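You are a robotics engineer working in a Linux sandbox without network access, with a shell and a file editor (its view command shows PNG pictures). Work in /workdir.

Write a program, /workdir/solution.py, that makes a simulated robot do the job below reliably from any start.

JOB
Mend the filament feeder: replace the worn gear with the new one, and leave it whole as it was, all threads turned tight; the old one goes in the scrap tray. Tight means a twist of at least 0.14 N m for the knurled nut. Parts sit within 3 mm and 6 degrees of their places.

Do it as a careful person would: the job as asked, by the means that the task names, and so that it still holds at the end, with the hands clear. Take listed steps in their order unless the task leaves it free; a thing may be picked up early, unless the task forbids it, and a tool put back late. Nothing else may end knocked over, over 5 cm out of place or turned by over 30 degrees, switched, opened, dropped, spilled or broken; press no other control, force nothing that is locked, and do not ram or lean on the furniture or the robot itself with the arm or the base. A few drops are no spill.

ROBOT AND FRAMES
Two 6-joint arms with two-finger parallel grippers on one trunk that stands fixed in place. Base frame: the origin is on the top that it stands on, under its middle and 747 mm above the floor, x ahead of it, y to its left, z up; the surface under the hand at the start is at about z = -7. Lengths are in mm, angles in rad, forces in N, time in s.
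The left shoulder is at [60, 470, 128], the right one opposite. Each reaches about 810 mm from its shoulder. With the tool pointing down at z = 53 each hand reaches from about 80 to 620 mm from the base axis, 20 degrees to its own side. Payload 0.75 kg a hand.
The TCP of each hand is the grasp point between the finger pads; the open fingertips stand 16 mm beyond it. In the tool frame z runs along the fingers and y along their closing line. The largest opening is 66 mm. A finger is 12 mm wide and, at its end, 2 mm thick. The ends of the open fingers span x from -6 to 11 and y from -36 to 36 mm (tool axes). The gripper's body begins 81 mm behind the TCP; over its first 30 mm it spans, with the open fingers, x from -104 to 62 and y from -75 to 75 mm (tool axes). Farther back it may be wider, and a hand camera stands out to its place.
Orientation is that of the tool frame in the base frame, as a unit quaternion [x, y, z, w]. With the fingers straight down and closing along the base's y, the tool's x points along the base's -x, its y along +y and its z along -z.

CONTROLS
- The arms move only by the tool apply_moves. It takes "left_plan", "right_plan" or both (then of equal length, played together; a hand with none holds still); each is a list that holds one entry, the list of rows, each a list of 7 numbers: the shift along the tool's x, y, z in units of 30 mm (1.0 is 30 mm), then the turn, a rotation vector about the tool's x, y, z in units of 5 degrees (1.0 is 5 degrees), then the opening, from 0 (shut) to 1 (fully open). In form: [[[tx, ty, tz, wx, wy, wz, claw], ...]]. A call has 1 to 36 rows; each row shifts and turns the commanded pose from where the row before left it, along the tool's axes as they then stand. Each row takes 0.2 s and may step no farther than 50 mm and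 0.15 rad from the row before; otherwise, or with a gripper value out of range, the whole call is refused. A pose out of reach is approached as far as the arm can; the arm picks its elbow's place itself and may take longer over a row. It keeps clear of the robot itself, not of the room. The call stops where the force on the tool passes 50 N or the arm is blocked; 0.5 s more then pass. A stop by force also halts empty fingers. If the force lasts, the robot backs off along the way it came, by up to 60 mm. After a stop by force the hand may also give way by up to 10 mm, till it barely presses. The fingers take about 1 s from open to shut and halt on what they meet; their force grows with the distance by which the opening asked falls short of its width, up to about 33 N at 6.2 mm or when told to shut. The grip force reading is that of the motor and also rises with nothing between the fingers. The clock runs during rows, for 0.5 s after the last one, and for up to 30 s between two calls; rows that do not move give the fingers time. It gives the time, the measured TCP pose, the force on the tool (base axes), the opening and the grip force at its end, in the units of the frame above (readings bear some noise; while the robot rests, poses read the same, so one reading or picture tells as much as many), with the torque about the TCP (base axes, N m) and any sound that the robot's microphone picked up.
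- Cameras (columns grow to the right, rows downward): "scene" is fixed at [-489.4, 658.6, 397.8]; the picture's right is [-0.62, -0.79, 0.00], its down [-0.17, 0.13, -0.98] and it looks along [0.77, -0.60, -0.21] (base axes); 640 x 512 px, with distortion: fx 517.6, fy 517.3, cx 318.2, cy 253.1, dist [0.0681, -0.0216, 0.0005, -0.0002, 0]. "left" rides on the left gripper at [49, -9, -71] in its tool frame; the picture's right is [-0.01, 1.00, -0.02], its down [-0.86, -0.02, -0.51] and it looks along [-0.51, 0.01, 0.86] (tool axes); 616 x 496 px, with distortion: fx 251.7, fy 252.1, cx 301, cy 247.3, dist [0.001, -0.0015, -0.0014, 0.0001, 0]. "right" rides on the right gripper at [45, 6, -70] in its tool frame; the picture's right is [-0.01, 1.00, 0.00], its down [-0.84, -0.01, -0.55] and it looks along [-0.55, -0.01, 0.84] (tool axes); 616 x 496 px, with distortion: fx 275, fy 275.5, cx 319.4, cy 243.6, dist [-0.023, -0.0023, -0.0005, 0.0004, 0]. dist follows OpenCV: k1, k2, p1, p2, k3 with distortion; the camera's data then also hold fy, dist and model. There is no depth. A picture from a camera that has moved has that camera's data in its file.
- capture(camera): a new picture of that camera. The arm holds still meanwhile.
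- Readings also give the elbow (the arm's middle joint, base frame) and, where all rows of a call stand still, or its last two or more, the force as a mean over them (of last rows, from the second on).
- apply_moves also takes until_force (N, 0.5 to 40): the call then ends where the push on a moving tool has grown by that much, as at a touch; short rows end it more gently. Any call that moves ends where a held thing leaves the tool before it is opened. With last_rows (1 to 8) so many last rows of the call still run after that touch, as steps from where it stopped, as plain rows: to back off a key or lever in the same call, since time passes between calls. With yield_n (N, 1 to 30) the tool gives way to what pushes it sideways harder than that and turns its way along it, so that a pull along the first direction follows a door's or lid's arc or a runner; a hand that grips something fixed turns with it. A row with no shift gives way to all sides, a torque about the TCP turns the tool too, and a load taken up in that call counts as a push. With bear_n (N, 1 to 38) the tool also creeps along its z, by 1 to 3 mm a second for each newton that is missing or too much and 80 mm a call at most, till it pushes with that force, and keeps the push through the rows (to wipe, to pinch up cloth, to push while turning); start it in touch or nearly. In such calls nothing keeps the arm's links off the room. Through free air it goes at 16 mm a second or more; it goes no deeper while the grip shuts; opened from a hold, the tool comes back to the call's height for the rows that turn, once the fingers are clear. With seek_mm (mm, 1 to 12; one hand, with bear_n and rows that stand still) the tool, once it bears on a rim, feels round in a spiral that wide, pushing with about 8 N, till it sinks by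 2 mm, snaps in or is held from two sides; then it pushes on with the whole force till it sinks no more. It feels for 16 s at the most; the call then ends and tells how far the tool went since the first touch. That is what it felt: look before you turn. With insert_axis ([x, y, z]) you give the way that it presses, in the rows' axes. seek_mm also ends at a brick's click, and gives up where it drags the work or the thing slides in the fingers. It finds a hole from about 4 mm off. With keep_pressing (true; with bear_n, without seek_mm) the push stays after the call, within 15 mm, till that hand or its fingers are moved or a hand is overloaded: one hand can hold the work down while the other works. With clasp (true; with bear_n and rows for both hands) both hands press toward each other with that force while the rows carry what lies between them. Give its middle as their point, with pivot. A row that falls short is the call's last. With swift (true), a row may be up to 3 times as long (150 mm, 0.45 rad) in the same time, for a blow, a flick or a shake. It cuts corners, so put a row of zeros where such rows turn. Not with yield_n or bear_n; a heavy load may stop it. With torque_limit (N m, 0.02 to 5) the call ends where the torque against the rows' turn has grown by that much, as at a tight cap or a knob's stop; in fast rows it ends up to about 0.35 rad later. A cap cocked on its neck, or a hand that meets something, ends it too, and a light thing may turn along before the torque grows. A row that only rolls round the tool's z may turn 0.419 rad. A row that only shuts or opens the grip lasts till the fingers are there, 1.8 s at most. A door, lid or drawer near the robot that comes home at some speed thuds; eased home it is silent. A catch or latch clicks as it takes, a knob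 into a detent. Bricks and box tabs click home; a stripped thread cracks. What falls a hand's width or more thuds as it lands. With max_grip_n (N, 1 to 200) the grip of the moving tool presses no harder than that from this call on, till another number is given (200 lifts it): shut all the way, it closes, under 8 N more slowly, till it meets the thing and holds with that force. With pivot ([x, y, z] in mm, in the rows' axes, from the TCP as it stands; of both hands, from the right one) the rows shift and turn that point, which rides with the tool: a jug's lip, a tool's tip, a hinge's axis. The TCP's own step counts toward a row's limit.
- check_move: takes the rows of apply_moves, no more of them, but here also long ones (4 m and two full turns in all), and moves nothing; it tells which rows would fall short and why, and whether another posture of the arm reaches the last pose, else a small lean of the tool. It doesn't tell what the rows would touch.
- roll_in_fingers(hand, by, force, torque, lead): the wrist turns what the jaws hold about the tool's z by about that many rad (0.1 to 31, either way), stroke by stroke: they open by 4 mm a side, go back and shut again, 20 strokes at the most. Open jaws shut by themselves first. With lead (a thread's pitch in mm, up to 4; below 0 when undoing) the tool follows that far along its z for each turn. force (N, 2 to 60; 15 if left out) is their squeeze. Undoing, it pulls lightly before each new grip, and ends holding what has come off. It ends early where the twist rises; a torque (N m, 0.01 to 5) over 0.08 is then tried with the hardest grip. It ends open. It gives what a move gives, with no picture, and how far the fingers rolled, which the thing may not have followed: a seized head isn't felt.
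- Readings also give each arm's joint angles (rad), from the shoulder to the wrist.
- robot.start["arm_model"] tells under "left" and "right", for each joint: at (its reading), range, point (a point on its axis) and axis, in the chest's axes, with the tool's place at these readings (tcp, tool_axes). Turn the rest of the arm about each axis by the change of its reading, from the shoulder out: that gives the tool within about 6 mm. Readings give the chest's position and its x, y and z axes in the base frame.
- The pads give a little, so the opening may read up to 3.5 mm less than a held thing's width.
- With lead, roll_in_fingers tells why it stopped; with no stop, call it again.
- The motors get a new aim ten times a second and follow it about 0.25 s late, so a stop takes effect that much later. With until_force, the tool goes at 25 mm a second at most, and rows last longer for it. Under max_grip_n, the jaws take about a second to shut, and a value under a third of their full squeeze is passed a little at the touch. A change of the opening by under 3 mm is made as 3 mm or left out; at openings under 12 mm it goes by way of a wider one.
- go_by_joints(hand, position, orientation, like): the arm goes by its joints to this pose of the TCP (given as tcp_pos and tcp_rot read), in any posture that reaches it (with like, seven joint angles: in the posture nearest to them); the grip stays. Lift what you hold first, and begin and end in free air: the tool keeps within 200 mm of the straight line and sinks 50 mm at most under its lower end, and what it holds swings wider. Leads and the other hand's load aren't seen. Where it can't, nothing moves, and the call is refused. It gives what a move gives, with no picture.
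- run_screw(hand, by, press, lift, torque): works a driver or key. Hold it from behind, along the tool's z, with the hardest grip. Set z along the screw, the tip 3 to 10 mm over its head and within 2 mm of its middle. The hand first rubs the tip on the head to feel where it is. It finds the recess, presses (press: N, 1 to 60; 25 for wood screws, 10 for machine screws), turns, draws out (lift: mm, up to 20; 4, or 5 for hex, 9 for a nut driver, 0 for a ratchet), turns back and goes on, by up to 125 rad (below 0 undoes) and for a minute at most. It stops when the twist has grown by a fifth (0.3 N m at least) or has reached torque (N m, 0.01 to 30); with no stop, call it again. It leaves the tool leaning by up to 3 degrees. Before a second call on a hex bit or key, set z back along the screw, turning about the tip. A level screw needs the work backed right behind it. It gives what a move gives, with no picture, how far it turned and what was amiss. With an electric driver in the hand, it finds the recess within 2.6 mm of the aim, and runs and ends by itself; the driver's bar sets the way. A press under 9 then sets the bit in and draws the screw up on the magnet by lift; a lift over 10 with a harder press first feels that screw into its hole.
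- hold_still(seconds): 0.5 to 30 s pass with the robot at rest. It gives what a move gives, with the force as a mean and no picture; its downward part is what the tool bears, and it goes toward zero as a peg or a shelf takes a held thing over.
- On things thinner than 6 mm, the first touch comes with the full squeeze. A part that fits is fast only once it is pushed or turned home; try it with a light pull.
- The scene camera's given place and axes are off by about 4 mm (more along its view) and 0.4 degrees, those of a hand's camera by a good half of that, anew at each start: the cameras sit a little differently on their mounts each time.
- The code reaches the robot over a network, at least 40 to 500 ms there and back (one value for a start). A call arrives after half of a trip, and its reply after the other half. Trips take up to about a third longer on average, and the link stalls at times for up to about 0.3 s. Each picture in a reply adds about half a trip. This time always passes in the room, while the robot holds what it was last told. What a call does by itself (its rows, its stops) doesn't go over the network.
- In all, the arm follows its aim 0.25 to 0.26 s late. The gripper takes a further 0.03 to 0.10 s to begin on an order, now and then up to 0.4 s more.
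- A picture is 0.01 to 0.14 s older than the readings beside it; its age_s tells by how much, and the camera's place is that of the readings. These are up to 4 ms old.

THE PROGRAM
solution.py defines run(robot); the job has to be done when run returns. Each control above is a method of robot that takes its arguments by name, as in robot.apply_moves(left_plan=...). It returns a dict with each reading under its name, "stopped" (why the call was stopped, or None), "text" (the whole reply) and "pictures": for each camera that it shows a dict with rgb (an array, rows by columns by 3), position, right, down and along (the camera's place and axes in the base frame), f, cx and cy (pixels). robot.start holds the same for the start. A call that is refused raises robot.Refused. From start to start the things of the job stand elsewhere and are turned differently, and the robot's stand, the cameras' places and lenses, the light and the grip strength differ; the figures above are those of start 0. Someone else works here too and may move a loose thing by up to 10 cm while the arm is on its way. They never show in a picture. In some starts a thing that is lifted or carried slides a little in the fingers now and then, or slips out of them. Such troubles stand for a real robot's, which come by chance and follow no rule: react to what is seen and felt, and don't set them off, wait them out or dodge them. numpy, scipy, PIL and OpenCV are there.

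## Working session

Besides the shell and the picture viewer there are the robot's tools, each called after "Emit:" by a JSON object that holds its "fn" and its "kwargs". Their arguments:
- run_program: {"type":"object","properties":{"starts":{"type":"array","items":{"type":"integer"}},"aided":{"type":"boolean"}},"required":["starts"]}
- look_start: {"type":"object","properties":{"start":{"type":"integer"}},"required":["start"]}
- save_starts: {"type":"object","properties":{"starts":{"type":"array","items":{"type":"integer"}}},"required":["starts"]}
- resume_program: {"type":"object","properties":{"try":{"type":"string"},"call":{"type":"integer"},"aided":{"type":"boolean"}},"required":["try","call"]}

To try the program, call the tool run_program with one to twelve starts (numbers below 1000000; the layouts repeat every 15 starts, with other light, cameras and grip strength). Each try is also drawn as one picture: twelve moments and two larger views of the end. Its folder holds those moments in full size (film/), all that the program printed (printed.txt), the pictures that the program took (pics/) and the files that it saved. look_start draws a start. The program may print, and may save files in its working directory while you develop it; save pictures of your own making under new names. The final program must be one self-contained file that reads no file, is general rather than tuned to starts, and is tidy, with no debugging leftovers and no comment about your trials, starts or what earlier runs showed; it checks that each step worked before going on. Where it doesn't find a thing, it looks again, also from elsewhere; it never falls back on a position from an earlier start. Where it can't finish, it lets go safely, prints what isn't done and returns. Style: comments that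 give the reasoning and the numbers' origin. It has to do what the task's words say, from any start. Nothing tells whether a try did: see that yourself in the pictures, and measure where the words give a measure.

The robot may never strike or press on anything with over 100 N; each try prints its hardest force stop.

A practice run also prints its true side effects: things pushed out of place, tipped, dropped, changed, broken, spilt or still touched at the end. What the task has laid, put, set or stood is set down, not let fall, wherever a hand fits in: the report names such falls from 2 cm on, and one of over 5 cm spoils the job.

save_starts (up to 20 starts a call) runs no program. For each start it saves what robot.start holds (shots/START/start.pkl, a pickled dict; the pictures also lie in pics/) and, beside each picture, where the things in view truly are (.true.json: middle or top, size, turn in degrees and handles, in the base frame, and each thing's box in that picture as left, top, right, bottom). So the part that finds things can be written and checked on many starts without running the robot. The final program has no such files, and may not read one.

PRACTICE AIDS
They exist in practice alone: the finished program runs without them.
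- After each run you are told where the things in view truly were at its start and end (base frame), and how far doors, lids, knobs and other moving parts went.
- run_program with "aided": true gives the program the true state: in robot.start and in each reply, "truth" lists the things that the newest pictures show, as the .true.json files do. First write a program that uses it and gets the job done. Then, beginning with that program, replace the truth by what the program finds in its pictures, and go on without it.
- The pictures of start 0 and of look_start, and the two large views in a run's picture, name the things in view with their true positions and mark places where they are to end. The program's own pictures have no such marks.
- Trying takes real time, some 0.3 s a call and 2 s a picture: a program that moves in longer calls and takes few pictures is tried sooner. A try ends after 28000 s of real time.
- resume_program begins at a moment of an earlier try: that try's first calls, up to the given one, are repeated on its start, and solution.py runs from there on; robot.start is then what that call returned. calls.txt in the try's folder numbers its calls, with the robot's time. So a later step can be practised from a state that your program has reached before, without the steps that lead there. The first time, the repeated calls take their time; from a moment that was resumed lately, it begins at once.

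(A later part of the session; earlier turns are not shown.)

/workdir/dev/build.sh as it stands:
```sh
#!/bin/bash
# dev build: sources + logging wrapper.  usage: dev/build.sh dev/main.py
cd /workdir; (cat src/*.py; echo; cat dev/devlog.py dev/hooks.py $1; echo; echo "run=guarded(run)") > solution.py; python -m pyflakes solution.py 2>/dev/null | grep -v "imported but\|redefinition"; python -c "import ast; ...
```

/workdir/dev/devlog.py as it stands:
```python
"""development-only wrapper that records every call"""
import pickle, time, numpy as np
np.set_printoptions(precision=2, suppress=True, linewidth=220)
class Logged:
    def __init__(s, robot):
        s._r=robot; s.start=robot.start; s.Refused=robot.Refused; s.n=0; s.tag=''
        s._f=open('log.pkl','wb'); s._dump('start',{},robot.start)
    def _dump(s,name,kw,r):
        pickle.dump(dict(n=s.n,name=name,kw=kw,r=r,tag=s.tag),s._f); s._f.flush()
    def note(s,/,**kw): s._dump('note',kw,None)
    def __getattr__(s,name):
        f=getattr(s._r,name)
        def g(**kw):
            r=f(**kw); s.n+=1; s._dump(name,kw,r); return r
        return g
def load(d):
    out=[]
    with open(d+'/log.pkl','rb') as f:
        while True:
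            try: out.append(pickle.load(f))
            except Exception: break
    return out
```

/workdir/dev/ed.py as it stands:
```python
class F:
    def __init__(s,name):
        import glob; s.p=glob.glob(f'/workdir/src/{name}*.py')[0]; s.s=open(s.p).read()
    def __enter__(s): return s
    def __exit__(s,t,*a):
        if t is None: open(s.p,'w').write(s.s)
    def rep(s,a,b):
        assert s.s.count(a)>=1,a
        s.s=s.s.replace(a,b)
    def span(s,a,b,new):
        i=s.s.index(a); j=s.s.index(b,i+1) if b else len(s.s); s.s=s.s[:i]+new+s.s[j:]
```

```bash
cd /workdir && ls && wc -l src/* dev/* && cat dev/build.sh dev/ed.py && cat src/10_geom.py src/20_shapes.py
```

```text
dev
pics
runs
shots
solution.py
src
start0
     83 src/10_geom.py
     98 src/20_shapes.py
    174 src/30_vision.py
     59 src/35_models.py
    309 src/40_arm.py
     30 src/45_calibration.py
    293 src/50_bench.py
     82 src/60_survey.py
    109 src/70_grasps.py
    388 src/80_job.py
      0 dev/__pycache__
     33 dev/base0.py
      3 dev/build.sh
     24 dev/cal1.py
     14 dev/cal2.py
     29 dev/cal3.py
     33 dev/cal4.py
     12 dev/cal5.py
     42 dev/cal6.py
     14 dev/cal7.py
     18 dev/cal8.py
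     22 dev/devlog.py
     11 dev/ed.py
     10 dev/ff.py
     13 dev/fr1.py
     17 dev/fr2.py
     13 dev/fr3.py
     15 dev/fr4.py
     12 dev/hold1.py
     15 dev/hold2.py
     28 dev/hooks.py
     62 dev/kin0.py
     17 dev/kp.py
      4 dev/last.sh
     12 dev/layouts.py
     18 dev/lead.py
      6 dev/lib.py
      6 dev/m_survey.py
      6 dev/map1.py
     15 dev/meas.py
     19 dev/meas2.py
     24 dev/mont.py
     18 dev/plan1.py
     31 dev/play1.py
     23 dev/play2.py
     12 dev/stats.py
      8 dev/sum.py
     32 dev/t_collect.py
      8 dev/t_hand.py
     13 dev/tight.py
     11 dev/tr.py
     92 dev/v0.py
     42 dev/viz.py
     62 dev/xbase.py
   2544 totalwc: dev/__pycache__: Is a directory
```

```bash
cd /workdir && cat src/30_vision.py src/35_models.py
```

```text
# ---------------------------------------------------------------------------
# Vision: pictures, and fitting shapes to the edges in them.
# ---------------------------------------------------------------------------

def camera_pose(picture):
    axes = np.transpose([picture["right"], picture["down"], picture["along"]])
    return pose(picture["position"], Rotation.from_matrix(axes).as_matrix())


class View:
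    """A picture, the pose of its camera, and a mask of the pixels that the hand hides."""

    def __init__(self, picture, camera):
        self.rgb = picture["rgb"]
        self.image = cv2.GaussianBlur(self.rgb.astype(np.float32), (0, 0), 0.6)
        self.size = np.array(self.rgb.shape[1::-1])
        self.focal = np.array([picture["f"], picture.get("fy", picture["f"])])
        self.middle = np.array([picture["cx"], picture["cy"]])
        self.distortion = np.array(picture.get("dist", np.zeros(5)), float)
        self.camera = camera
        self.hidden = np.zeros(self.rgb.shape[:2], bool)

    def pixels(self, points):
        seen = apply(inverse(self.camera), points)
        depth = np.maximum(seen[..., 2], 1.0)
        x, y = seen[..., 0] / depth, seen[..., 1] / depth
        k1, k2, p1, p2, k3 = self.distortion
        r = x * x + y * y
        radial = r * (k1 + r * (k2 + r * k3))
        bend = np.stack([x * radial + 2 * p1 * x * y + p2 * (r + 2 * x * x),
                         y * radial + 2 * p2 * x * y + p1 * (r + 2 * y * y)], -1)
        # The polynomial runs wild beyond the picture's corners, which lie at r < 3.
        return (np.stack([x, y], -1) + bend * (r < 3.5)[..., None]) * self.focal + self.middle

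    def on_level(self, pixels, z):
        """Where the pixels' rays meet the height z."""
        matrix = np.array([[self.focal[0], 0, self.middle[0]], [0, self.focal[1], self.middle[1]], [0, 0, 1]])
        flat = cv2.undistortPoints(np.asarray(pixels, float).reshape(-1, 1, 2), matrix, self.distortion)[:, 0]
        rays = np.c_[flat, np.ones(len(flat))] @ self.camera[:3, :3].T
        return self.camera[:3, 3] + rays * (z - self.camera[2, 3]) / np.minimum(rays[:, 2:], -1e-3)

    def shows(self, pixels):
        inside = np.clip(pixels, 3, self.size - 4)
        return (inside == pixels).all(-1) & ~self.hidden[inside[..., 1].astype(int), inside[..., 0].astype(int)]

    def colours(self, pixels):
        grid = np.asarray(pixels, np.float32).reshape(len(pixels), -1, 2)
        found = cv2.remap(self.image, grid[..., 0], grid[..., 1], cv2.INTER_CUBIC, borderMode=cv2.BORDER_REPLICATE)
        return found.reshape(*pixels.shape[:-1], 3)

    def outline(self, shape, frame, grow=3):
        """The pixels that a shape covers."""
        mask = np.zeros(self.hidden.shape, np.uint8)
        for solid in shape.solids:
            corners = np.round(self.pixels(apply(frame, solid.corners))).clip(-9999, 9999)
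            cv2.fillConvexPoly(mask, cv2.convexHull(corners.astype(np.int32)), 1)
        return cv2.dilate(mask, np.ones((2 * grow + 1,) * 2, np.uint8)) > 0

    def masked(self, mask):
        other = copy.copy(self)
        vars(other).pop("edge_maps", None)
        other.hidden = self.hidden | mask
        return other

    def without(self, shape, frame):
        """The same view with this shape's pixels counted as hidden too."""
        return self.masked(self.outline(shape, frame))

    def without_edges(self, shape, frame):
        """Hides only the shape's edges, so that what lies on it can still be found."""
        edges, mask = Edges(self, shape, frame), np.zeros(self.hidden.shape, np.uint8)
        along = 2 * edges.normals[:, ::-1] * [1, -1]
        cv2.polylines(mask, np.stack([edges.pixels - along, edges.pixels + along], 1).round().astype(np.int32), False, 1, 3)
        return self.masked(mask > 0)

    def edge_maps(self):
        """For eight directions, how clearly the colour changes along that direction rather than across it."""
        dx, dy = cv2.Sobel(self.image, -1, 1, 0) / 8, cv2.Sobel(self.image, -1, 0, 1) / 8
        slopes = [norm(dx * float(np.cos(a)) + dy * float(np.sin(a)), axis=2) for a in np.arange(8) * np.pi / 8]
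        usable = np.pad(~self.hidden[4:-4, 4:-4], 4)
        return np.array([cv2.GaussianBlur(np.clip((slopes[k] - slopes[k - 4]) / 12, 0, 1) * usable, (0, 0), 1.5)
                         for k in range(8)])


class Edges:
    """The points of a shape's edges that a view should show, with their normals in the picture."""

    def __init__(self, view, shape, frame, hidden_too=False):
        index = shape.edges_seen_from(apply(inverse(frame), view.camera[:3, 3]))
        index = index[view.shows(view.pixels(apply(frame, shape.points[index]))) | hidden_too]
        self.view, self.points = view, shape.points[index]
        self.pixels = view.pixels(apply(frame, self.points))
        along = (view.pixels(apply(frame, self.points + 0.1 * shape.tangents[index])) - self.pixels) / 0.1 + 1e-9
        self.normals = unit(along[:, ::-1] * [1, -1])
        # Points under 3 px apart look at the same pixels, so they share one vote.
        self.votes = np.minimum(1, norm(along, axis=1) * shape.lengths[index] / 3)

    def offsets(self, frame):
        return ((self.view.pixels(apply(frame, self.points)) - self.pixels) * self.normals).sum(1)

    def steps(self, reach):
        """Place and clearness (0 to 1) of the four strongest colour steps along each normal."""
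        if not len(self.pixels):
            return np.zeros((0, 4)), np.zeros((0, 4))
        places = np.arange(-reach - 1, reach + 1.01, 0.5)
        line = self.pixels[:, None] + places[:, None] * self.normals[:, None]
        profile = sum(self.view.colours(line + side * self.normals[:, None, ::-1] * [1, -1]) for side in (-1, 0, 1)) / 3
        slope = norm(profile[:, 2:] - profile[:, :-2], axis=2)
        before, here, after = slope[:, :-2], slope[:, 1:-1], slope[:, 2:]
        peaks = np.where((here > before) & (here >= after), here, 0)
        places = places[2:-2] + np.clip(0.25 * (before - after) / np.minimum(before - 2 * here + after, -1e-6), -1, 1)
        best = np.argsort(-peaks, 1)[:, :4]
        # The cameras' grain alone gives slopes of up to about 3 grey levels a pixel.
        return np.take_along_axis(places, best, 1), np.clip((np.take_along_axis(peaks, best, 1) - 3) / 15, 0, 1)


NEAR = ((8, 4), (5, 2), (3, 1.2), (3, 0.7))  # stages of a fit: search reach and tolerance, in pixels
FAR = ((20, 10), (14, 6)) + NEAR


def fit(sightings, spread, stages=NEAR):
    """The parameters that lay the shapes' edges on edges in the pictures, and the support found for them.

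    sightings(parameters) lists (view, shape, pose); the parameters are expected within spread of zero.
    Support is at most 0.77; a right fit gives 0.5 to 0.7, and chance some 0.2."""
    spread = np.asarray(spread, float)
    state, basis, support = np.zeros(len(spread)), np.eye(len(spread)), 0.0
    for reach, tolerance in stages:
        edges = [Edges(*sighting) for sighting in sightings(state * spread)]
        votes = np.concatenate([e.votes for e in edges])
        if votes.sum() < 5:
            return state * spread, 0.0
        places, clearness = (np.concatenate(part) for part in zip(*(e.steps(reach) for e in edges)))
        jacobian = np.transpose([np.concatenate([e.offsets(frame) for e, (_, _, frame) in
                                                 zip(edges, sightings((state + 1e-3 * b) * spread))]) / 1e-3 for b in basis])
        step = np.zeros(len(spread))
        for _ in range(6):
            pull = clearness * np.exp(-0.5 * ((places - (jacobian @ step)[:, None]) / tolerance) ** 2) + 1e-12
            trust = votes * pull.sum(1) / (pull.sum(1) + 0.3)
            weighted = jacobian.T * trust / (2 * tolerance) ** 2
            step = np.linalg.solve(weighted @ jacobian + basis, weighted @ ((pull * places).sum(1) / pull.sum(1)) - state)
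        state, support = state + step, trust.sum() / votes.sum()
    return state * spread, support


def fit_pose(views, shape, frame, spread, stages=NEAR):
    """Fit one shape; spread is given as shifts and turns in the shape's own axes."""
    step, support = fit(lambda x: [(view, shape, frame @ nudge(x)) for view in views], spread, stages)
    return frame @ nudge(step), support


def search(view, shape, frame, reach, yaws=(0.0,), allowed=None):
    """Slide the shape over the level, up to reach mm each way and at these turns; gives the best pose and its match.

    allowed(places) may tell which places are worth a try."""
    stride = 2 * norm(apply(frame, shape.corners.mean(0)) - view.camera[:3, 3]) / view.focal[0]  # two pixels
    ticks = np.arange(-np.ceil(reach / stride), np.ceil(reach / stride) + 1) * stride
    shifts = level(np.reshape(np.meshgrid(ticks, ticks), (2, -1)).T, 0)
    if allowed:
        shifts = shifts[allowed(frame[:3, 3] + shifts)]
    best = frame, 0.0
    for yaw in yaws if len(shifts) else ():
        turned = frame @ upright([0, 0, 0], yaw)
        edges = Edges(view, shape, turned, hidden_too=True)
        directions = np.round(np.arctan2(edges.normals[:, 1], edges.normals[:, 0]) * 8 / np.pi).astype(int) % 8
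        for batch in np.array_split(shifts, 1 + len(shifts) // 1000):
            pixels = view.pixels(apply(turned, edges.points) + batch[:, None]).clip(0, view.size - 1).round().astype(int)
            scores = view.edge_maps[directions, pixels[..., 1], pixels[..., 0]] @ edges.votes / (edges.votes.sum() + 1)
            if scores.max() > best[1]:
                best = shifted(turned, batch[scores.argmax()]), scores.max()
    return best


# ---------------------------------------------------------------------------
# Models. All sizes were measured from hand-camera pictures, to about 0.3 mm.
# ---------------------------------------------------------------------------

FULL_OPENING = 66.0
TIP = 16.0  # the fingertips stand this far beyond the TCP


@functools.lru_cache(maxsize=None)
def fingers(opening, length):
    """The last so many mm of both fingers, in the tool frame."""
    end = TIP - 0.7  # the rounded tip looks this much shorter
    at_tip = np.array([-1.8, 8.3, 0.0, 1.1])  # x from, x to, inner face, outer face
    flare = np.array([-0.353, 0.189, 0.095, 0.463])  # their change for each mm back from the tip

    def section(side, back):
        x0, x1, inner, outer = at_tip + back * flare
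        return level(rectangle(x1 - x0, outer - inner, (x0 + x1) / 2, side * (opening + inner + outer) / 2), end - back)

    shape = Shape(*(Solid(section(side, length), section(side, 0), spacing=length / 20) for side in (1, -1)))
    shape.lengths[shape.points[:, 2] < end - length + 0.01] = 0  # the cut is no real edge
    return shape


# The hand behind the fingers: their rail, the camera, a bracket opposite that, and the wrist.
HOUSING = Shape(box(48, 152, -115, -74, spacing=16), box(42, 44, -92, -60, x=43, spacing=16),
                box(82, 50, -165, -103, x=-65, spacing=16), box(70, 70, -240, -115, spacing=30))
# The robot's trunk: a round foot, and a pole that leans backwards.
TRUNK = Shape(drum(60, -15, 100), Solid(level(circle(30), 100), level(circle(30, -100), 500)))

SHAFT, STUD = 2.0, 38.0  # x of the motor's shaft and of the two studs
SHAFT_TOP, STUD_TOP = 97.3, 92.4
FOOT = (129.0, 99.0, 13.0)


def feeder_body():
    """Origin: the middle of the foot, on the table. x runs along the cover, away from the idler."""
    solids = [box(*FOOT[:2], 0, FOOT[2]), box(42, 42, 13, 47, x=SHAFT, weight=0), box(93, 53, 47.3, 54),  # motor, plate
              drum(3.7, 54, SHAFT_TOP, x=SHAFT), drum(8.2, 54, 66.9, x=-18.6), drum(2.2, 66, 69.8, x=-18.6)]  # idler
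    for side in (1, -1):
        across = pose([-10, 0, 58], turn([-side * np.pi / 2, 0, 0]))
        solids += [drum(6.8, 54, 76, x=side * STUD, weight=0.5), drum(2.3, 76, STUD_TOP, x=side * STUD),  # pillar
                   box(9.3, 12, 54, 62.8, x=-10, y=side * 20.5),  # filament guide, with its tube and cap
                   drum(3.7, 26.5, 35, weight=0).moved(across), drum(3.3, 35, 37.8).moved(across)]
    return Shape(*solids)


# A part's origin is the middle of its underside. A thin drum that ends flush with a face is a hole.
# seat: its height in the feeder. peg: the top of what it slides over. hold: the fingertips'
# height above its underside, which keeps them off the idler (gear) or the cover (nut, knob).
# waist: where it is pinched to be stood up again; None if it has no side to lie on.
Kind = collections.namedtuple("Kind", "shape seat peg hold waist")
GEAR = Kind(Shape(drum(10.35, 0, 20.2), drum(4.2, 19, 20.2), drum(4.2, 0, 1)), 54.0, SHAFT_TOP, 10.5, 11.0)
COVER = Kind(Shape(box(94, 36, 0, 8), drum(7, 7, 8, x=SHAFT), drum(2.8, 7, 8, x=STUD), drum(2.8, 7, 8, x=-STUD)),
             76.0, STUD_TOP, 1.5, None)
NUT = Kind(Shape(drum(7, 0, 4), drum(10.9, 4, 13), drum(2.7, 12, 13), drum(2.7, 0, 1)), 84.0, STUD_TOP, 4.0, 9.0)
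KNOB = Kind(Shape(drum(13.75, 0, 14), drum(4.2, 0, 1)), 87.0, SHAFT_TOP, 2.0, 9.0)
```

```bash
cd /workdir && cat src/40_arm.py
```

```text
# ---------------------------------------------------------------------------
# An arm: its kinematics, and moves that allow for the friction in its joints.
# ---------------------------------------------------------------------------

class Trouble(Exception):
    """A step that did not work and that its own retries could not put right."""


class Slip(Exception):
    """What the fingers held has left them."""


JOINTS = [0, 1, 3, 4, 5, 6]  # the third of the seven readings belongs to no joint
# A joint stays put until its aim leads it by about this much (half the measured width of its hysteresis loop).
PLAY = np.array([1.5, 11.5, 5.0, 2.0, 2.0, 1.0]) / 1000
SAG = np.array([0, 5, -2, 0, 5, 0]) / 1000  # where the joints come to rest, beyond their command
STIFFNESS = np.array([43, 265, 227, 10, 37, 10.4]) * 1000  # N mm for each rad of lead, measured by pressing on the table
HAND = 200.0  # from the wrist to the TCP
REACH = 588.0  # from the shoulder to the wrist; the arm is straight, and hard to steer, at 606
MAX_ROWS = 36
LOST = 10.0  # the doubt about the aim after a stop: (5 mrad)^2, in units of what one move tells, (1.5 mrad)^2
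TIPS = pose([0, 0, TIP])


class Arm:
    def __init__(self, robot, side):
        self.robot, self.side = robot, side
        model, chest = robot.start["arm_model"][side], np.array(robot.start["chest position"])
        self.zero = np.array(model["at"])[JOINTS]
        self.limits = np.array(model["range"])[JOINTS]
        self.pivots = np.array(model["point"])[JOINTS] + chest
        self.axes = np.array(model["axis"])[JOINTS]
        self.axes /= norm(self.axes, axis=1, keepdims=True)
        self.tool_at_zero = pose(model["tcp"] + chest, Rotation.from_matrix(np.transpose(model["tool_axes"])).as_matrix())
        self.sense = np.sign(self.axes[0, 2])  # the left arm counts its waist and rolls the other way
        self.shoulder = self.pivots[1]
        self.own = np.sign(self.shoulder[1])  # the sign of y on this arm's side
        self.offsets = np.zeros(6)  # true minus read joint angles, found by calibration
        self.claw, self.held_width, self.heard, self.parked = FULL_OPENING, None, "", False
        self.take_in(robot.start)
        # Rows are steps from the last command. The aim is where that would take the joints if nothing held them.
        self.aim = self.joints.copy()
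        self.doubt = np.full(6, LOST)
        self.given_mount = inverse(self.chain(self.joints)[0]) @ camera_pose(robot.start["pictures"][side])
        self.mount = self.given_mount

    def chain(self, joints):
        """The tool's pose and its Jacobian."""
        frame, axes, pivots = np.eye(4), [], []
        for axis, pivot, angle in zip(self.axes, self.pivots, joints - self.zero):
            axes.append(frame[:3, :3] @ axis)
            pivots.append(apply(frame, pivot))
            rotation = turn(axis * angle)
            frame = frame @ pose(pivot - rotation @ pivot, rotation)
        tool = frame @ self.tool_at_zero
        return tool, np.vstack([np.cross(axes, tool[:3, 3] - pivots).T, np.transpose(axes)])

    def azimuth(self, place):
        return np.arctan2(place[1] - self.shoulder[1], place[0] - self.shoulder[0])

    def stretch(self, frame):
        return norm(apply(frame, [0, 0, -HAND]) - self.shoulder)

    def within_reach(self, frame):
        """The same place, with the fingers swung outward as far as it takes to reach it."""
        axis = np.cross(heading(self.azimuth(frame[:3, 3])), UP)
        for lean in np.arange(0, 0.9, 0.01):
            leaning = pose(frame[:3, 3], turn(axis * lean) @ frame[:3, :3])
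            if self.stretch(leaning) < REACH:
                break
        return leaning

    def solve(self, goal, near=None):
        """The readings at which the tool truly has this pose, or None if it is out of reach."""
        if near is None:
            out = self.azimuth(goal[:3, 3])
            lean = np.arctan2(goal[:3, 2] @ heading(out), -goal[2, 2])
            righted = turn(np.cross(UP, heading(out)) * lean) @ goal[:3, :3]
            near = np.array([self.sense * out, 0.3, 1.5 + 0.5 * lean, 0, 1.3 - 1.5 * lean,
                             self.sense * wrap(out - yaw_of(righted))])
        joints = near + self.offsets
        lever = np.array([1, 1, 1, HAND, HAND, HAND])
        for _ in range(40):
            tool, jacobian = self.chain(joints)
            miss, jacobian = gap(tool, goal) * lever, jacobian * lever[:, None]
            if np.abs(miss).max() < 0.01:
                joints = joints - self.offsets
                inside = (joints > self.limits[:, 0] + 0.1) & (joints < self.limits[:, 1] - 0.05)
                return joints if inside.all() else None
            step = np.linalg.solve(jacobian.T @ jacobian + np.eye(6), jacobian.T @ miss)
            joints = joints + step * min(1, 0.4 / np.abs(step).max())
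        return None

    def take_in(self, reply):
        """Keep a reply's readings. The angles are rounded to 1 mrad; the TCP reading refines them."""
        self.reply = reply
        joints = np.array(reply[self.side + "_joint angles"])[JOINTS]
        tool, jacobian = self.chain(joints)
        read = pose(reply[self.side + "_tcp_pos"], Rotation.from_quat(reply[self.side + "_tcp_rot"]).as_matrix())
        trust = 1 / np.array([0.1, 0.1, 0.1, 0.001, 0.001, 0.001])
        jacobian = jacobian * trust[:, None]
        self.joints = joints + np.linalg.solve(jacobian.T @ jacobian + np.eye(6) / 0.0004 ** 2,
                                               jacobian.T @ (gap(tool, read) * trust))
        self.opening = reply[self.side + "_opening"]
        self.force = np.array(reply[self.side + "_ft_force"])
        self.twist = reply[self.side + "_wrist_torque"][2]

    @property
    def tool(self):
        return self.chain(self.joints + self.offsets)[0]

    def line(self, start, goal, stride):
        """Poses from start to goal. The hand turns the way that keeps its wrist off the end stop."""
        ends = [self.azimuth(f[:3, 3]) + wrap(yaw_of(f) - self.azimuth(f[:3, 3])) for f in (start, goal)]
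        spin = ends[1] - ends[0]
        lean = turn_of(start[:3, :3].T @ turn([0, 0, -spin]) @ goal[:3, :3])
        shift = goal[:3, 3] - start[:3, 3]
        count = int(np.ceil(max(norm(shift) / stride, (abs(spin) + norm(lean)) / 0.11, 1)))
        return [pose(start[:3, 3] + t * shift, turn([0, 0, t * spin]) @ start[:3, :3] @ turn(t * lean))
                for t in np.arange(1, count + 1) / count]

    def plan(self, goals, stride):
        path, start = [self.joints], self.tool
        for goal in goals:
            for frame in self.line(start, goal, stride):
                path.append(self.solve(self.within_reach(frame), path[-1]))
                if path[-1] is None:
                    raise Trouble(f"the {self.side} arm can't reach {np.round(frame[:3, 3])}")
            start = goal
        return path

    def rows_for(self, aims):
        frames = [self.chain(self.aim)[0]]
        for before, aim in zip([self.aim] + aims, aims):
            step = gap(frames[-1], self.chain(aim)[0])
            count = 1 + int(max(norm(step[:3]) / 45, norm(step[3:]) / 0.135))  # a row may take 50 mm and 0.15 rad
            frames += [self.chain(joints)[0] for joints in np.linspace(before, aim, count + 1)[1:]]
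        return [self.row(step_of(inverse(a) @ b)) for a, b in zip(frames, frames[1:])]

    def row(self, step=(0, 0, 0, 0, 0, 0)):
        units = [30.0] * 3 + [np.radians(5)] * 3
        return [float(v) for v in np.divide(step, units)] + [float(self.claw / FULL_OPENING)]

    def play(self, rows, **options):
        """Run rows; tells whether all of them were carried out as given."""
        self.parked = False
        for first in range(0, len(rows), MAX_ROWS):
            reply = self.robot.apply_moves(**{self.side + "_plan": [rows[first:first + MAX_ROWS]]}, **options)
            self.take_in(reply)
            self.heard += str(reply.get("heard", ""))
            cut_short = reply["stopped"] or any("approached as far" in key for key in reply)
            LOG_PLAY(self, reply)
            if cut_short:
                self.aim, self.doubt = self.joints + SAG, np.full(6, LOST)  # a stop takes the command back to the tool
            if self.held_width and self.opening < self.held_width - 5:
                self.held_width = None
                raise Slip
            if cut_short:
                return False
        return True

    def move(self, *goals, stride=30.0, exact=False, blockable=False, **options):
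        """Go through the goals on straight lines, stride mm a row; tells whether no stop cut that short.

        An exact move aims each joint ahead by its play, the way that it has to go."""
        path = self.plan(goals, stride)
        lead, aims, rest = self.aim - self.joints, [], self.joints
        for joints in path[1:]:
            moving = np.abs(joints - rest) > 0.0006
            lead, rest = np.where(moving, np.sign(joints - rest) * PLAY, lead), np.where(moving, joints, rest)
            aims.append(joints + lead.clip(-PLAY, PLAY) * exact)
        if not self.aim_at(*aims, **options):
            return False
        if not blockable or abs(self.miss(goals[-1])[2]) < 2:
            self.learn_aim(path[0], slowly=exact)
        return True

    def learn_aim(self, before, slowly=True, shaken=False):
        """Correct the aim after a move in free air, by a Kalman filter for each joint.

        A joint that slid slowly along trails by its whole play, a shaken one by nothing, and any other by little more."""
        moved, lead = self.joints - before, self.aim - self.joints
        self.doubt = self.doubt + 5 * norm(moved[:5]) + 0.2
        gain = (slowly & (np.abs(moved) > 0.0015) | shaken) * self.doubt / (self.doubt + 1)
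        lead += gain * (np.where(shaken, 0, np.sign(moved) * PLAY) - lead)
        self.aim, self.doubt = self.joints + lead.clip(-PLAY - 0.003, PLAY + 0.003), self.doubt * (1 - gain)

    def swing_to(self, joints):
        """Go by the joints, where a straight line would take the wrist through its dead point."""
        tool, self.parked = self.chain(joints)[0], False
        self.take_in(self.robot.go_by_joints(hand=self.side, position=tool[:3, 3].tolist(), like=np.insert(joints, 2, 0).tolist(),
                                             orientation=Rotation.from_matrix(tool[:3, :3]).as_quat().tolist()))
        self.aim, self.doubt = self.joints + (joints + SAG - self.joints).clip(-PLAY, PLAY), np.full(6, LOST)
        LOG('  swung', self.joints, joints, self.reply['stopped'])

    def rise(self, by, stride=5.0, **options):
        self.move(shifted(self.tool, by * UP), stride=stride, exact=True, **options)

    def lower(self, goal, force=9.0):
        """Go down to the goal, or until something is in the way; gives the height that is left.

        The joints' friction alone can stop a move, so a stop counts only if a second go gets no farther."""
        if self.tool[2, 3] - goal[2, 3] > 26:
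            self.move(shifted(goal, 18 * UP), stride=5.0, exact=True, until_force=force + 3)
        for _ in range(6):
            before = self.tool[2, 3]
            if self.move(goal, stride=2.0, exact=True, blockable=True, until_force=force) or before - self.tool[2, 3] < 1.5:
                break
        return self.tool[2, 3] - goal[2, 3]

    def lead_for(self, force):
        """How far the aim has to lead for the fingertips to press with this force, friction included."""
        tool, jacobian = self.chain(self.joints + self.offsets)
        lead = jacobian.T @ np.r_[force, np.cross(tool[:3, 2] * TIP, force)] / STIFFNESS
        return lead + (3 * lead).clip(-PLAY, PLAY)

    def press(self, force):
        """Press or pull on something fixed. A command that just lay beyond it would also drag it sideways."""
        self.aim_at(*np.linspace(self.aim, self.joints + self.lead_for(force), 5)[1:])

    def aim_at(self, *aims, **options):
        rows, self.aim = self.rows_for(list(aims)), aims[-1]
        return self.play(rows, **options)

    def relax(self):
        """Aim each joint at the middle of its play: the arm then neither presses nor creeps when it is shaken."""
        self.aim_at(self.joints)

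    def miss(self, goal):
        return gap(self.tool @ TIPS, goal @ TIPS)

    def trim(self, miss):
        """Take out a small sideways miss with the wrist alone. A dying wiggle frees it from its friction."""
        tool, jacobian = self.chain(self.joints + self.offsets)
        sideways = jacobian[:2, 3:] + np.cross(jacobian[3:, 3:].T, tool[:3, 2] * TIP).T[:2]
        step = np.linalg.solve(np.vstack([sideways, jacobian[5, 3:]]), miss[[0, 1, 5]])
        before, shaken = self.joints, np.array([0, 0, 0, 1, 1, 0], bool)
        self.aim_at(*(before + np.r_[0, 0, 0, step] + shaken * mrad / 1000 for mrad in (7, -6, 5, -4, 3, 0)))
        self.learn_aim(before, shaken=shaken)

    def settle(self, goal, within=0.5, height=1.2):
        """Correct until the fingertips are at the goal, sideways and in height; the bounds widen as the tries go on.

        The big joints move in jerks of about a millimetre, so the last 3.5 mm are left to the wrist."""
        trimmed, unloaded = False, self.force[2]
        for slack in np.linspace(1, 2, 12):
            miss = self.miss(goal)
            held_up = miss[2] < 0 and self.force[2] > unloaded + 12
            if not held_up and (norm(miss[:2]) > 3.5 or abs(miss[2]) > height * slack or norm(miss[3:]) > 0.03 * slack):
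                self.move(goal, stride=0.7, exact=True)
                trimmed = False
            elif trimmed and norm(miss[:2]) < within * slack or norm(miss[:2]) > 8:
                break
            else:
                self.trim(miss)
                trimmed = True
        LOG('    settle', round((slack - 1) * 11), self.miss(goal)[:3])

    @property
    def wrist(self):
        return self.sense * self.joints[5]

    def roll_to(self, wrist, stride=0.41, **options):
        """Turn the last joint alone; a positive turn tightens."""
        by = wrist - self.wrist
        count = int(abs(by) / stride) + 1
        self.aim = self.aim + np.r_[0, 0, 0, 0, 0, self.sense * by]
        return self.play([self.row([0, 0, 0, 0, 0, by / count])] * count, **options)

    def set_claw(self, opening):
        self.claw, self.held_width = min(opening, FULL_OPENING), None
        self.play([self.row()] * 2)

    def grip(self, width):
        """Shut the fingers; tells whether they hold something of this width. The pads give by up to 3.5 mm."""
        self.set_claw(0)
        if width - 4.5 < self.opening < width + 2.5:
            self.held_width = self.opening
        return self.held_width is not None

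    def seek(self):
        """Feel round for a hole, pressing straight down whichever way the hand leans."""
        if self.play([self.row()] * 5, bear_n=6, seek_mm=3, insert_axis=[float(v) for v in -self.tool[2, :3]]):
            self.aim = self.joints + self.lead_for(-8 * UP)  # it found none, and still presses
            self.relax()

    def view_of(self, picture, joints, opening):
        tool = self.chain(joints + self.offsets)[0]
        view = View(picture, tool @ self.mount)
        view.hidden = view.outline(fingers(round(opening), 75), tool)
        return view

    def shoot(self):
        return self.robot.capture(camera=self.side)["pictures"][self.side], self.joints, self.opening

    def look(self):
        return self.view_of(*self.shoot())

    def find_mount(self, pictures):
        """The camera's given place is some 2.5 mm off; the open fingers in its pictures tell the true one."""
        tool, shape = fingers_down([0, 0, 0], 0), fingers(FULL_OPENING, 40)
        views = [View(picture, tool @ self.given_mount) for picture in pictures]
        guess = pose(np.median([search(view, shape, tool, 8)[0][:3, 3] for view in views], 0), tool[:3, :3])
        found, support = fit_pose(views, shape, guess, [4, 4, 4, 0.004, 0.004, 0.004], FAR)
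        if support < 0.4:
            raise Trouble(f"the {self.side} camera does not show the fingers clearly")
        self.mount = inverse(found) @ views[0].camera
```

```bash
cd /workdir && cat dev/build.sh dev/ed.py; cat src/10_geom.py src/20_shapes.py src/45_calibration.py
```

```text
#!/bin/bash
# dev build: sources + logging wrapper.  usage: dev/build.sh dev/main.py
cd /workdir; (cat src/*.py; echo; cat dev/devlog.py dev/hooks.py $1; echo; echo "run=guarded(run)") > solution.py; python -m pyflakes solution.py 2>/dev/null | grep -v "imported but\|redefinition"; python -c "import ast;ast.parse(open('solution.py').read())"
class F:
    def __init__(s,name):
        import glob; s.p=glob.glob(f'/workdir/src/{name}*.py')[0]; s.s=open(s.p).read()
    def __enter__(s): return s
    def __exit__(s,t,*a):
        if t is None: open(s.p,'w').write(s.s)
    def rep(s,a,b):
        assert s.s.count(a)>=1,a
        s.s=s.s.replace(a,b)
    def span(s,a,b,new):
        i=s.s.index(a); j=s.s.index(b,i+1) if b else len(s.s); s.s=s.s[:i]+new+s.s[j:]
import collections
import contextlib
import copy
import functools
import itertools

import cv2
import numpy as np
from scipy.optimize import least_squares
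from scipy.spatial.transform import Rotation

# ---------------------------------------------------------------------------
# Geometry. Poses are 4x4 matrices; lengths are mm and angles rad.
# ---------------------------------------------------------------------------

norm = np.linalg.norm
UP = np.array([0.0, 0.0, 1.0])


def turn(vector):
    return cv2.Rodrigues(np.asarray(vector, float))[0]


def turn_of(matrix):
    return Rotation.from_matrix(matrix[:3, :3]).as_rotvec()


def pose(place=(0, 0, 0), rotation=None):
    out = np.eye(4)
    out[:3, 3] = place
    if rotation is not None:
        out[:3, :3] = rotation
    return out


def upright(place, yaw=0.0):
    return pose(place, turn([0, 0, yaw]))


def fingers_down(place, yaw, pitch=0.0):
    """A tool pose. The hand camera faces along yaw; pitch > 0 makes it look more steeply down."""
    return pose(place, turn([0, 0, yaw]) @ np.diag([-1.0, 1, -1]) @ turn([0, pitch, 0]))


def inverse(frame):
    return pose(-frame[:3, :3].T @ frame[:3, 3], frame[:3, :3].T)


def apply(frame, points):
    return np.asarray(points, float) @ frame[:3, :3].T + frame[:3, 3]


def shifted(frame, by):
    return pose(frame[:3, 3] + by, frame[:3, :3])


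def nudge(step):
    """The pose of a small step: three shifts, then a rotation vector."""
    return pose(step[:3], turn(step[3:6]))


def step_of(frame):
    return np.r_[frame[:3, 3], turn_of(frame)]


def gap(start, goal):
    """Shift and turn from one pose to another, in the axes that both are given in."""
    return np.r_[goal[:3, 3] - start[:3, 3], turn_of(goal[:3, :3] @ start[:3, :3].T)]


def yaw_of(frame):
    """Heading from the y axis, which is level both for upright parts and for the tool."""
    return np.arctan2(-frame[0, 1], frame[1, 1])


def wrap(angle, period=2 * np.pi):
    return (angle + period / 2) % period - period / 2


def heading(yaw):
    return np.array([np.cos(yaw), np.sin(yaw), 0.0])


# ---------------------------------------------------------------------------
# Shapes: sets of convex solids whose edges are matched to the pictures.
# ---------------------------------------------------------------------------

def unit(vectors):
    return vectors / norm(vectors, axis=-1, keepdims=True)


class Solid:
    """The convex body between two anticlockwise rings of corners, with points along its edges.

    The side edges of a smooth solid show only where they are its contour. A solid of
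    weight 0 is not matched; it only hides what lies behind it."""

    def __init__(self, lower, upper, smooth=False, spacing=2.0, weight=1.0):
        self.lower, self.upper, self.style = lower, upper, (smooth, spacing, weight)
        up = unit(np.cross(upper[1] - upper[0], upper[2] - upper[1]))
        outward = unit(np.cross(np.roll(lower, -1, 0) - lower, upper - lower))
        rows = []

        def edge(start, end, face, other_face, contour_only):
            count = max(1, round(norm(end - start) / spacing))
            for share in (np.arange(count) + 0.5) / count:
                rows.append([*start + share * (end - start), *unit(end - start), *face, *other_face,
                             contour_only, weight * norm(end - start) / count])

        for i in range(len(lower)):
            edge(upper[i - 1], upper[i], outward[i - 1], up, False)
            edge(lower[i - 1], lower[i], outward[i - 1], -up, False)
            edge(lower[i], upper[i], outward[i - 1], outward[i], smooth)
        rows = np.array(rows)
        self.points, self.tangents, self.face_a, self.face_b = (rows[:, k:k + 3] for k in (0, 3, 6, 9))
        self.smooth, self.lengths = rows[:, 12] > 0, rows[:, 13]
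        self.normals = np.vstack([outward, up, -up])
        self.offsets = np.r_[(outward * lower).sum(1), upper[0] @ up, -lower[0] @ up]
        self.corners = np.vstack([lower, upper])

    def moved(self, frame):
        return Solid(apply(frame, self.lower), apply(frame, self.upper), *self.style)


def level(outline, z):
    return np.c_[outline, np.full(len(outline), z)]


def rectangle(length, width, x=0.0, y=0.0):
    return np.array([[1, 1], [-1, 1], [-1, -1], [1, -1]]) * [length / 2, width / 2] + [x, y]


def circle(radius, x=0.0, sides=24):
    angles = np.arange(sides) * 2 * np.pi / sides
    return np.c_[x + radius * np.cos(angles), radius * np.sin(angles)]


def box(length, width, low, high, x=0.0, y=0.0, **more):
    outline = rectangle(length, width, x, y)
    return Solid(level(outline, low), level(outline, high), **more)


def drum(radius, low, high, x=0.0, **more):
    outline = circle(radius, x, 32 if radius > 7.5 else 16)
    return Solid(level(outline, low), level(outline, high), smooth=True, **more)


class Shape:
    def __init__(self, *solids):
        self.solids = solids
        for name in ("points", "tangents", "face_a", "face_b", "smooth", "lengths", "normals", "offsets", "corners"):
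            setattr(self, name, np.concatenate([getattr(solid, name) for solid in solids]))
        self.first_face = np.cumsum([0] + [len(solid.offsets) for solid in solids[:-1]])

    def moved(self, frame):
        return Shape(*(solid.moved(frame) for solid in self.solids))

    def __add__(self, other):
        return Shape(*self.solids, *other.solids)

    def clearance(self, points):
        """How far each point is outside the solids, at the least."""
        return np.maximum.reduceat(points @ self.normals.T - self.offsets, self.first_face, axis=1).min(1)

    def hides(self, eye, points, margin=-0.05):
        """Which points lie behind the solids, grown by the margin. Shrunk by a hair, none hides its own edges."""
        rays = eye - points
        reach = norm(rays, axis=1, keepdims=True)
        slope = (rays / reach) @ self.normals.T + 1e-12
        cross = (self.offsets + margin - points @ self.normals.T) / slope
        enter = np.maximum.reduceat(np.where(slope < 0, cross, 0), self.first_face, axis=1)
        leave = np.minimum.reduceat(np.where(slope > 0, cross, reach), self.first_face, axis=1)
        return (np.minimum(leave, reach) > np.maximum(enter, 0)).any(1)

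    def edges_seen_from(self, eye):
        rays = eye - self.points
        a, b = (rays * self.face_a).sum(1) > 0, (rays * self.face_b).sum(1) > 0
        index = np.flatnonzero(np.where(self.smooth, a != b, a | b) & (self.lengths > 0))
        return index[~self.hides(eye, self.points[index])]


# How far the joints' readings are from their true angles (measured spread), and how well
# the feeder's x, y, z, yaw and size are known before the calibration.
OFFSET_SPREAD = [0.015, 0.012, 0.012, 0.05, 0.025, 0.05]
FEEDER_SPREAD = [30, 30, 6, 0.2, 0.03]


def calibrate(arms, sightings, feeder):
    """Find the arms' joint offsets from views of the feeder, which stands upright and still.

    sightings lists (arm, joints, the feeder's pose in the camera's frame).
    Gives the feeder's pose, its size relative to the model, and each view's error in mm."""
    top = pose([0, 0, 90])  # where the work is done, and where the pictures fix the pose best

    def errors(x):
        size = np.diag([1, 1, 1, 1 + x[4]])  # a larger feeder that looks the same is farther away
        for arm, offsets in zip(arms, x[5:].reshape(-1, 6)):
            arm.offsets = offsets
        return np.array([gap(feeder @ upright(x[:3], x[3]) @ top,
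                             arm.chain(joints + arm.offsets)[0] @ arm.mount @ pose((seen @ size)[:3, 3], seen[:3, :3]) @ top)
                         for arm, joints, seen in sightings])

    def misfit(state):
        scaled = (errors(state * spread) / [0.3, 0.3, 0.3, 0.004, 0.004, 0.003]).ravel()
        return np.r_[scaled / (1 + (scaled / 2) ** 2) ** 0.25, state]  # damps the pull of a bad view

    spread = np.array(FEEDER_SPREAD + OFFSET_SPREAD * len(arms))
    x = least_squares(misfit, np.zeros(len(spread))).x * spread
    return feeder @ upright(x[:3], x[3]), 1 + x[4], norm(errors(x)[:, :3], axis=1)
```

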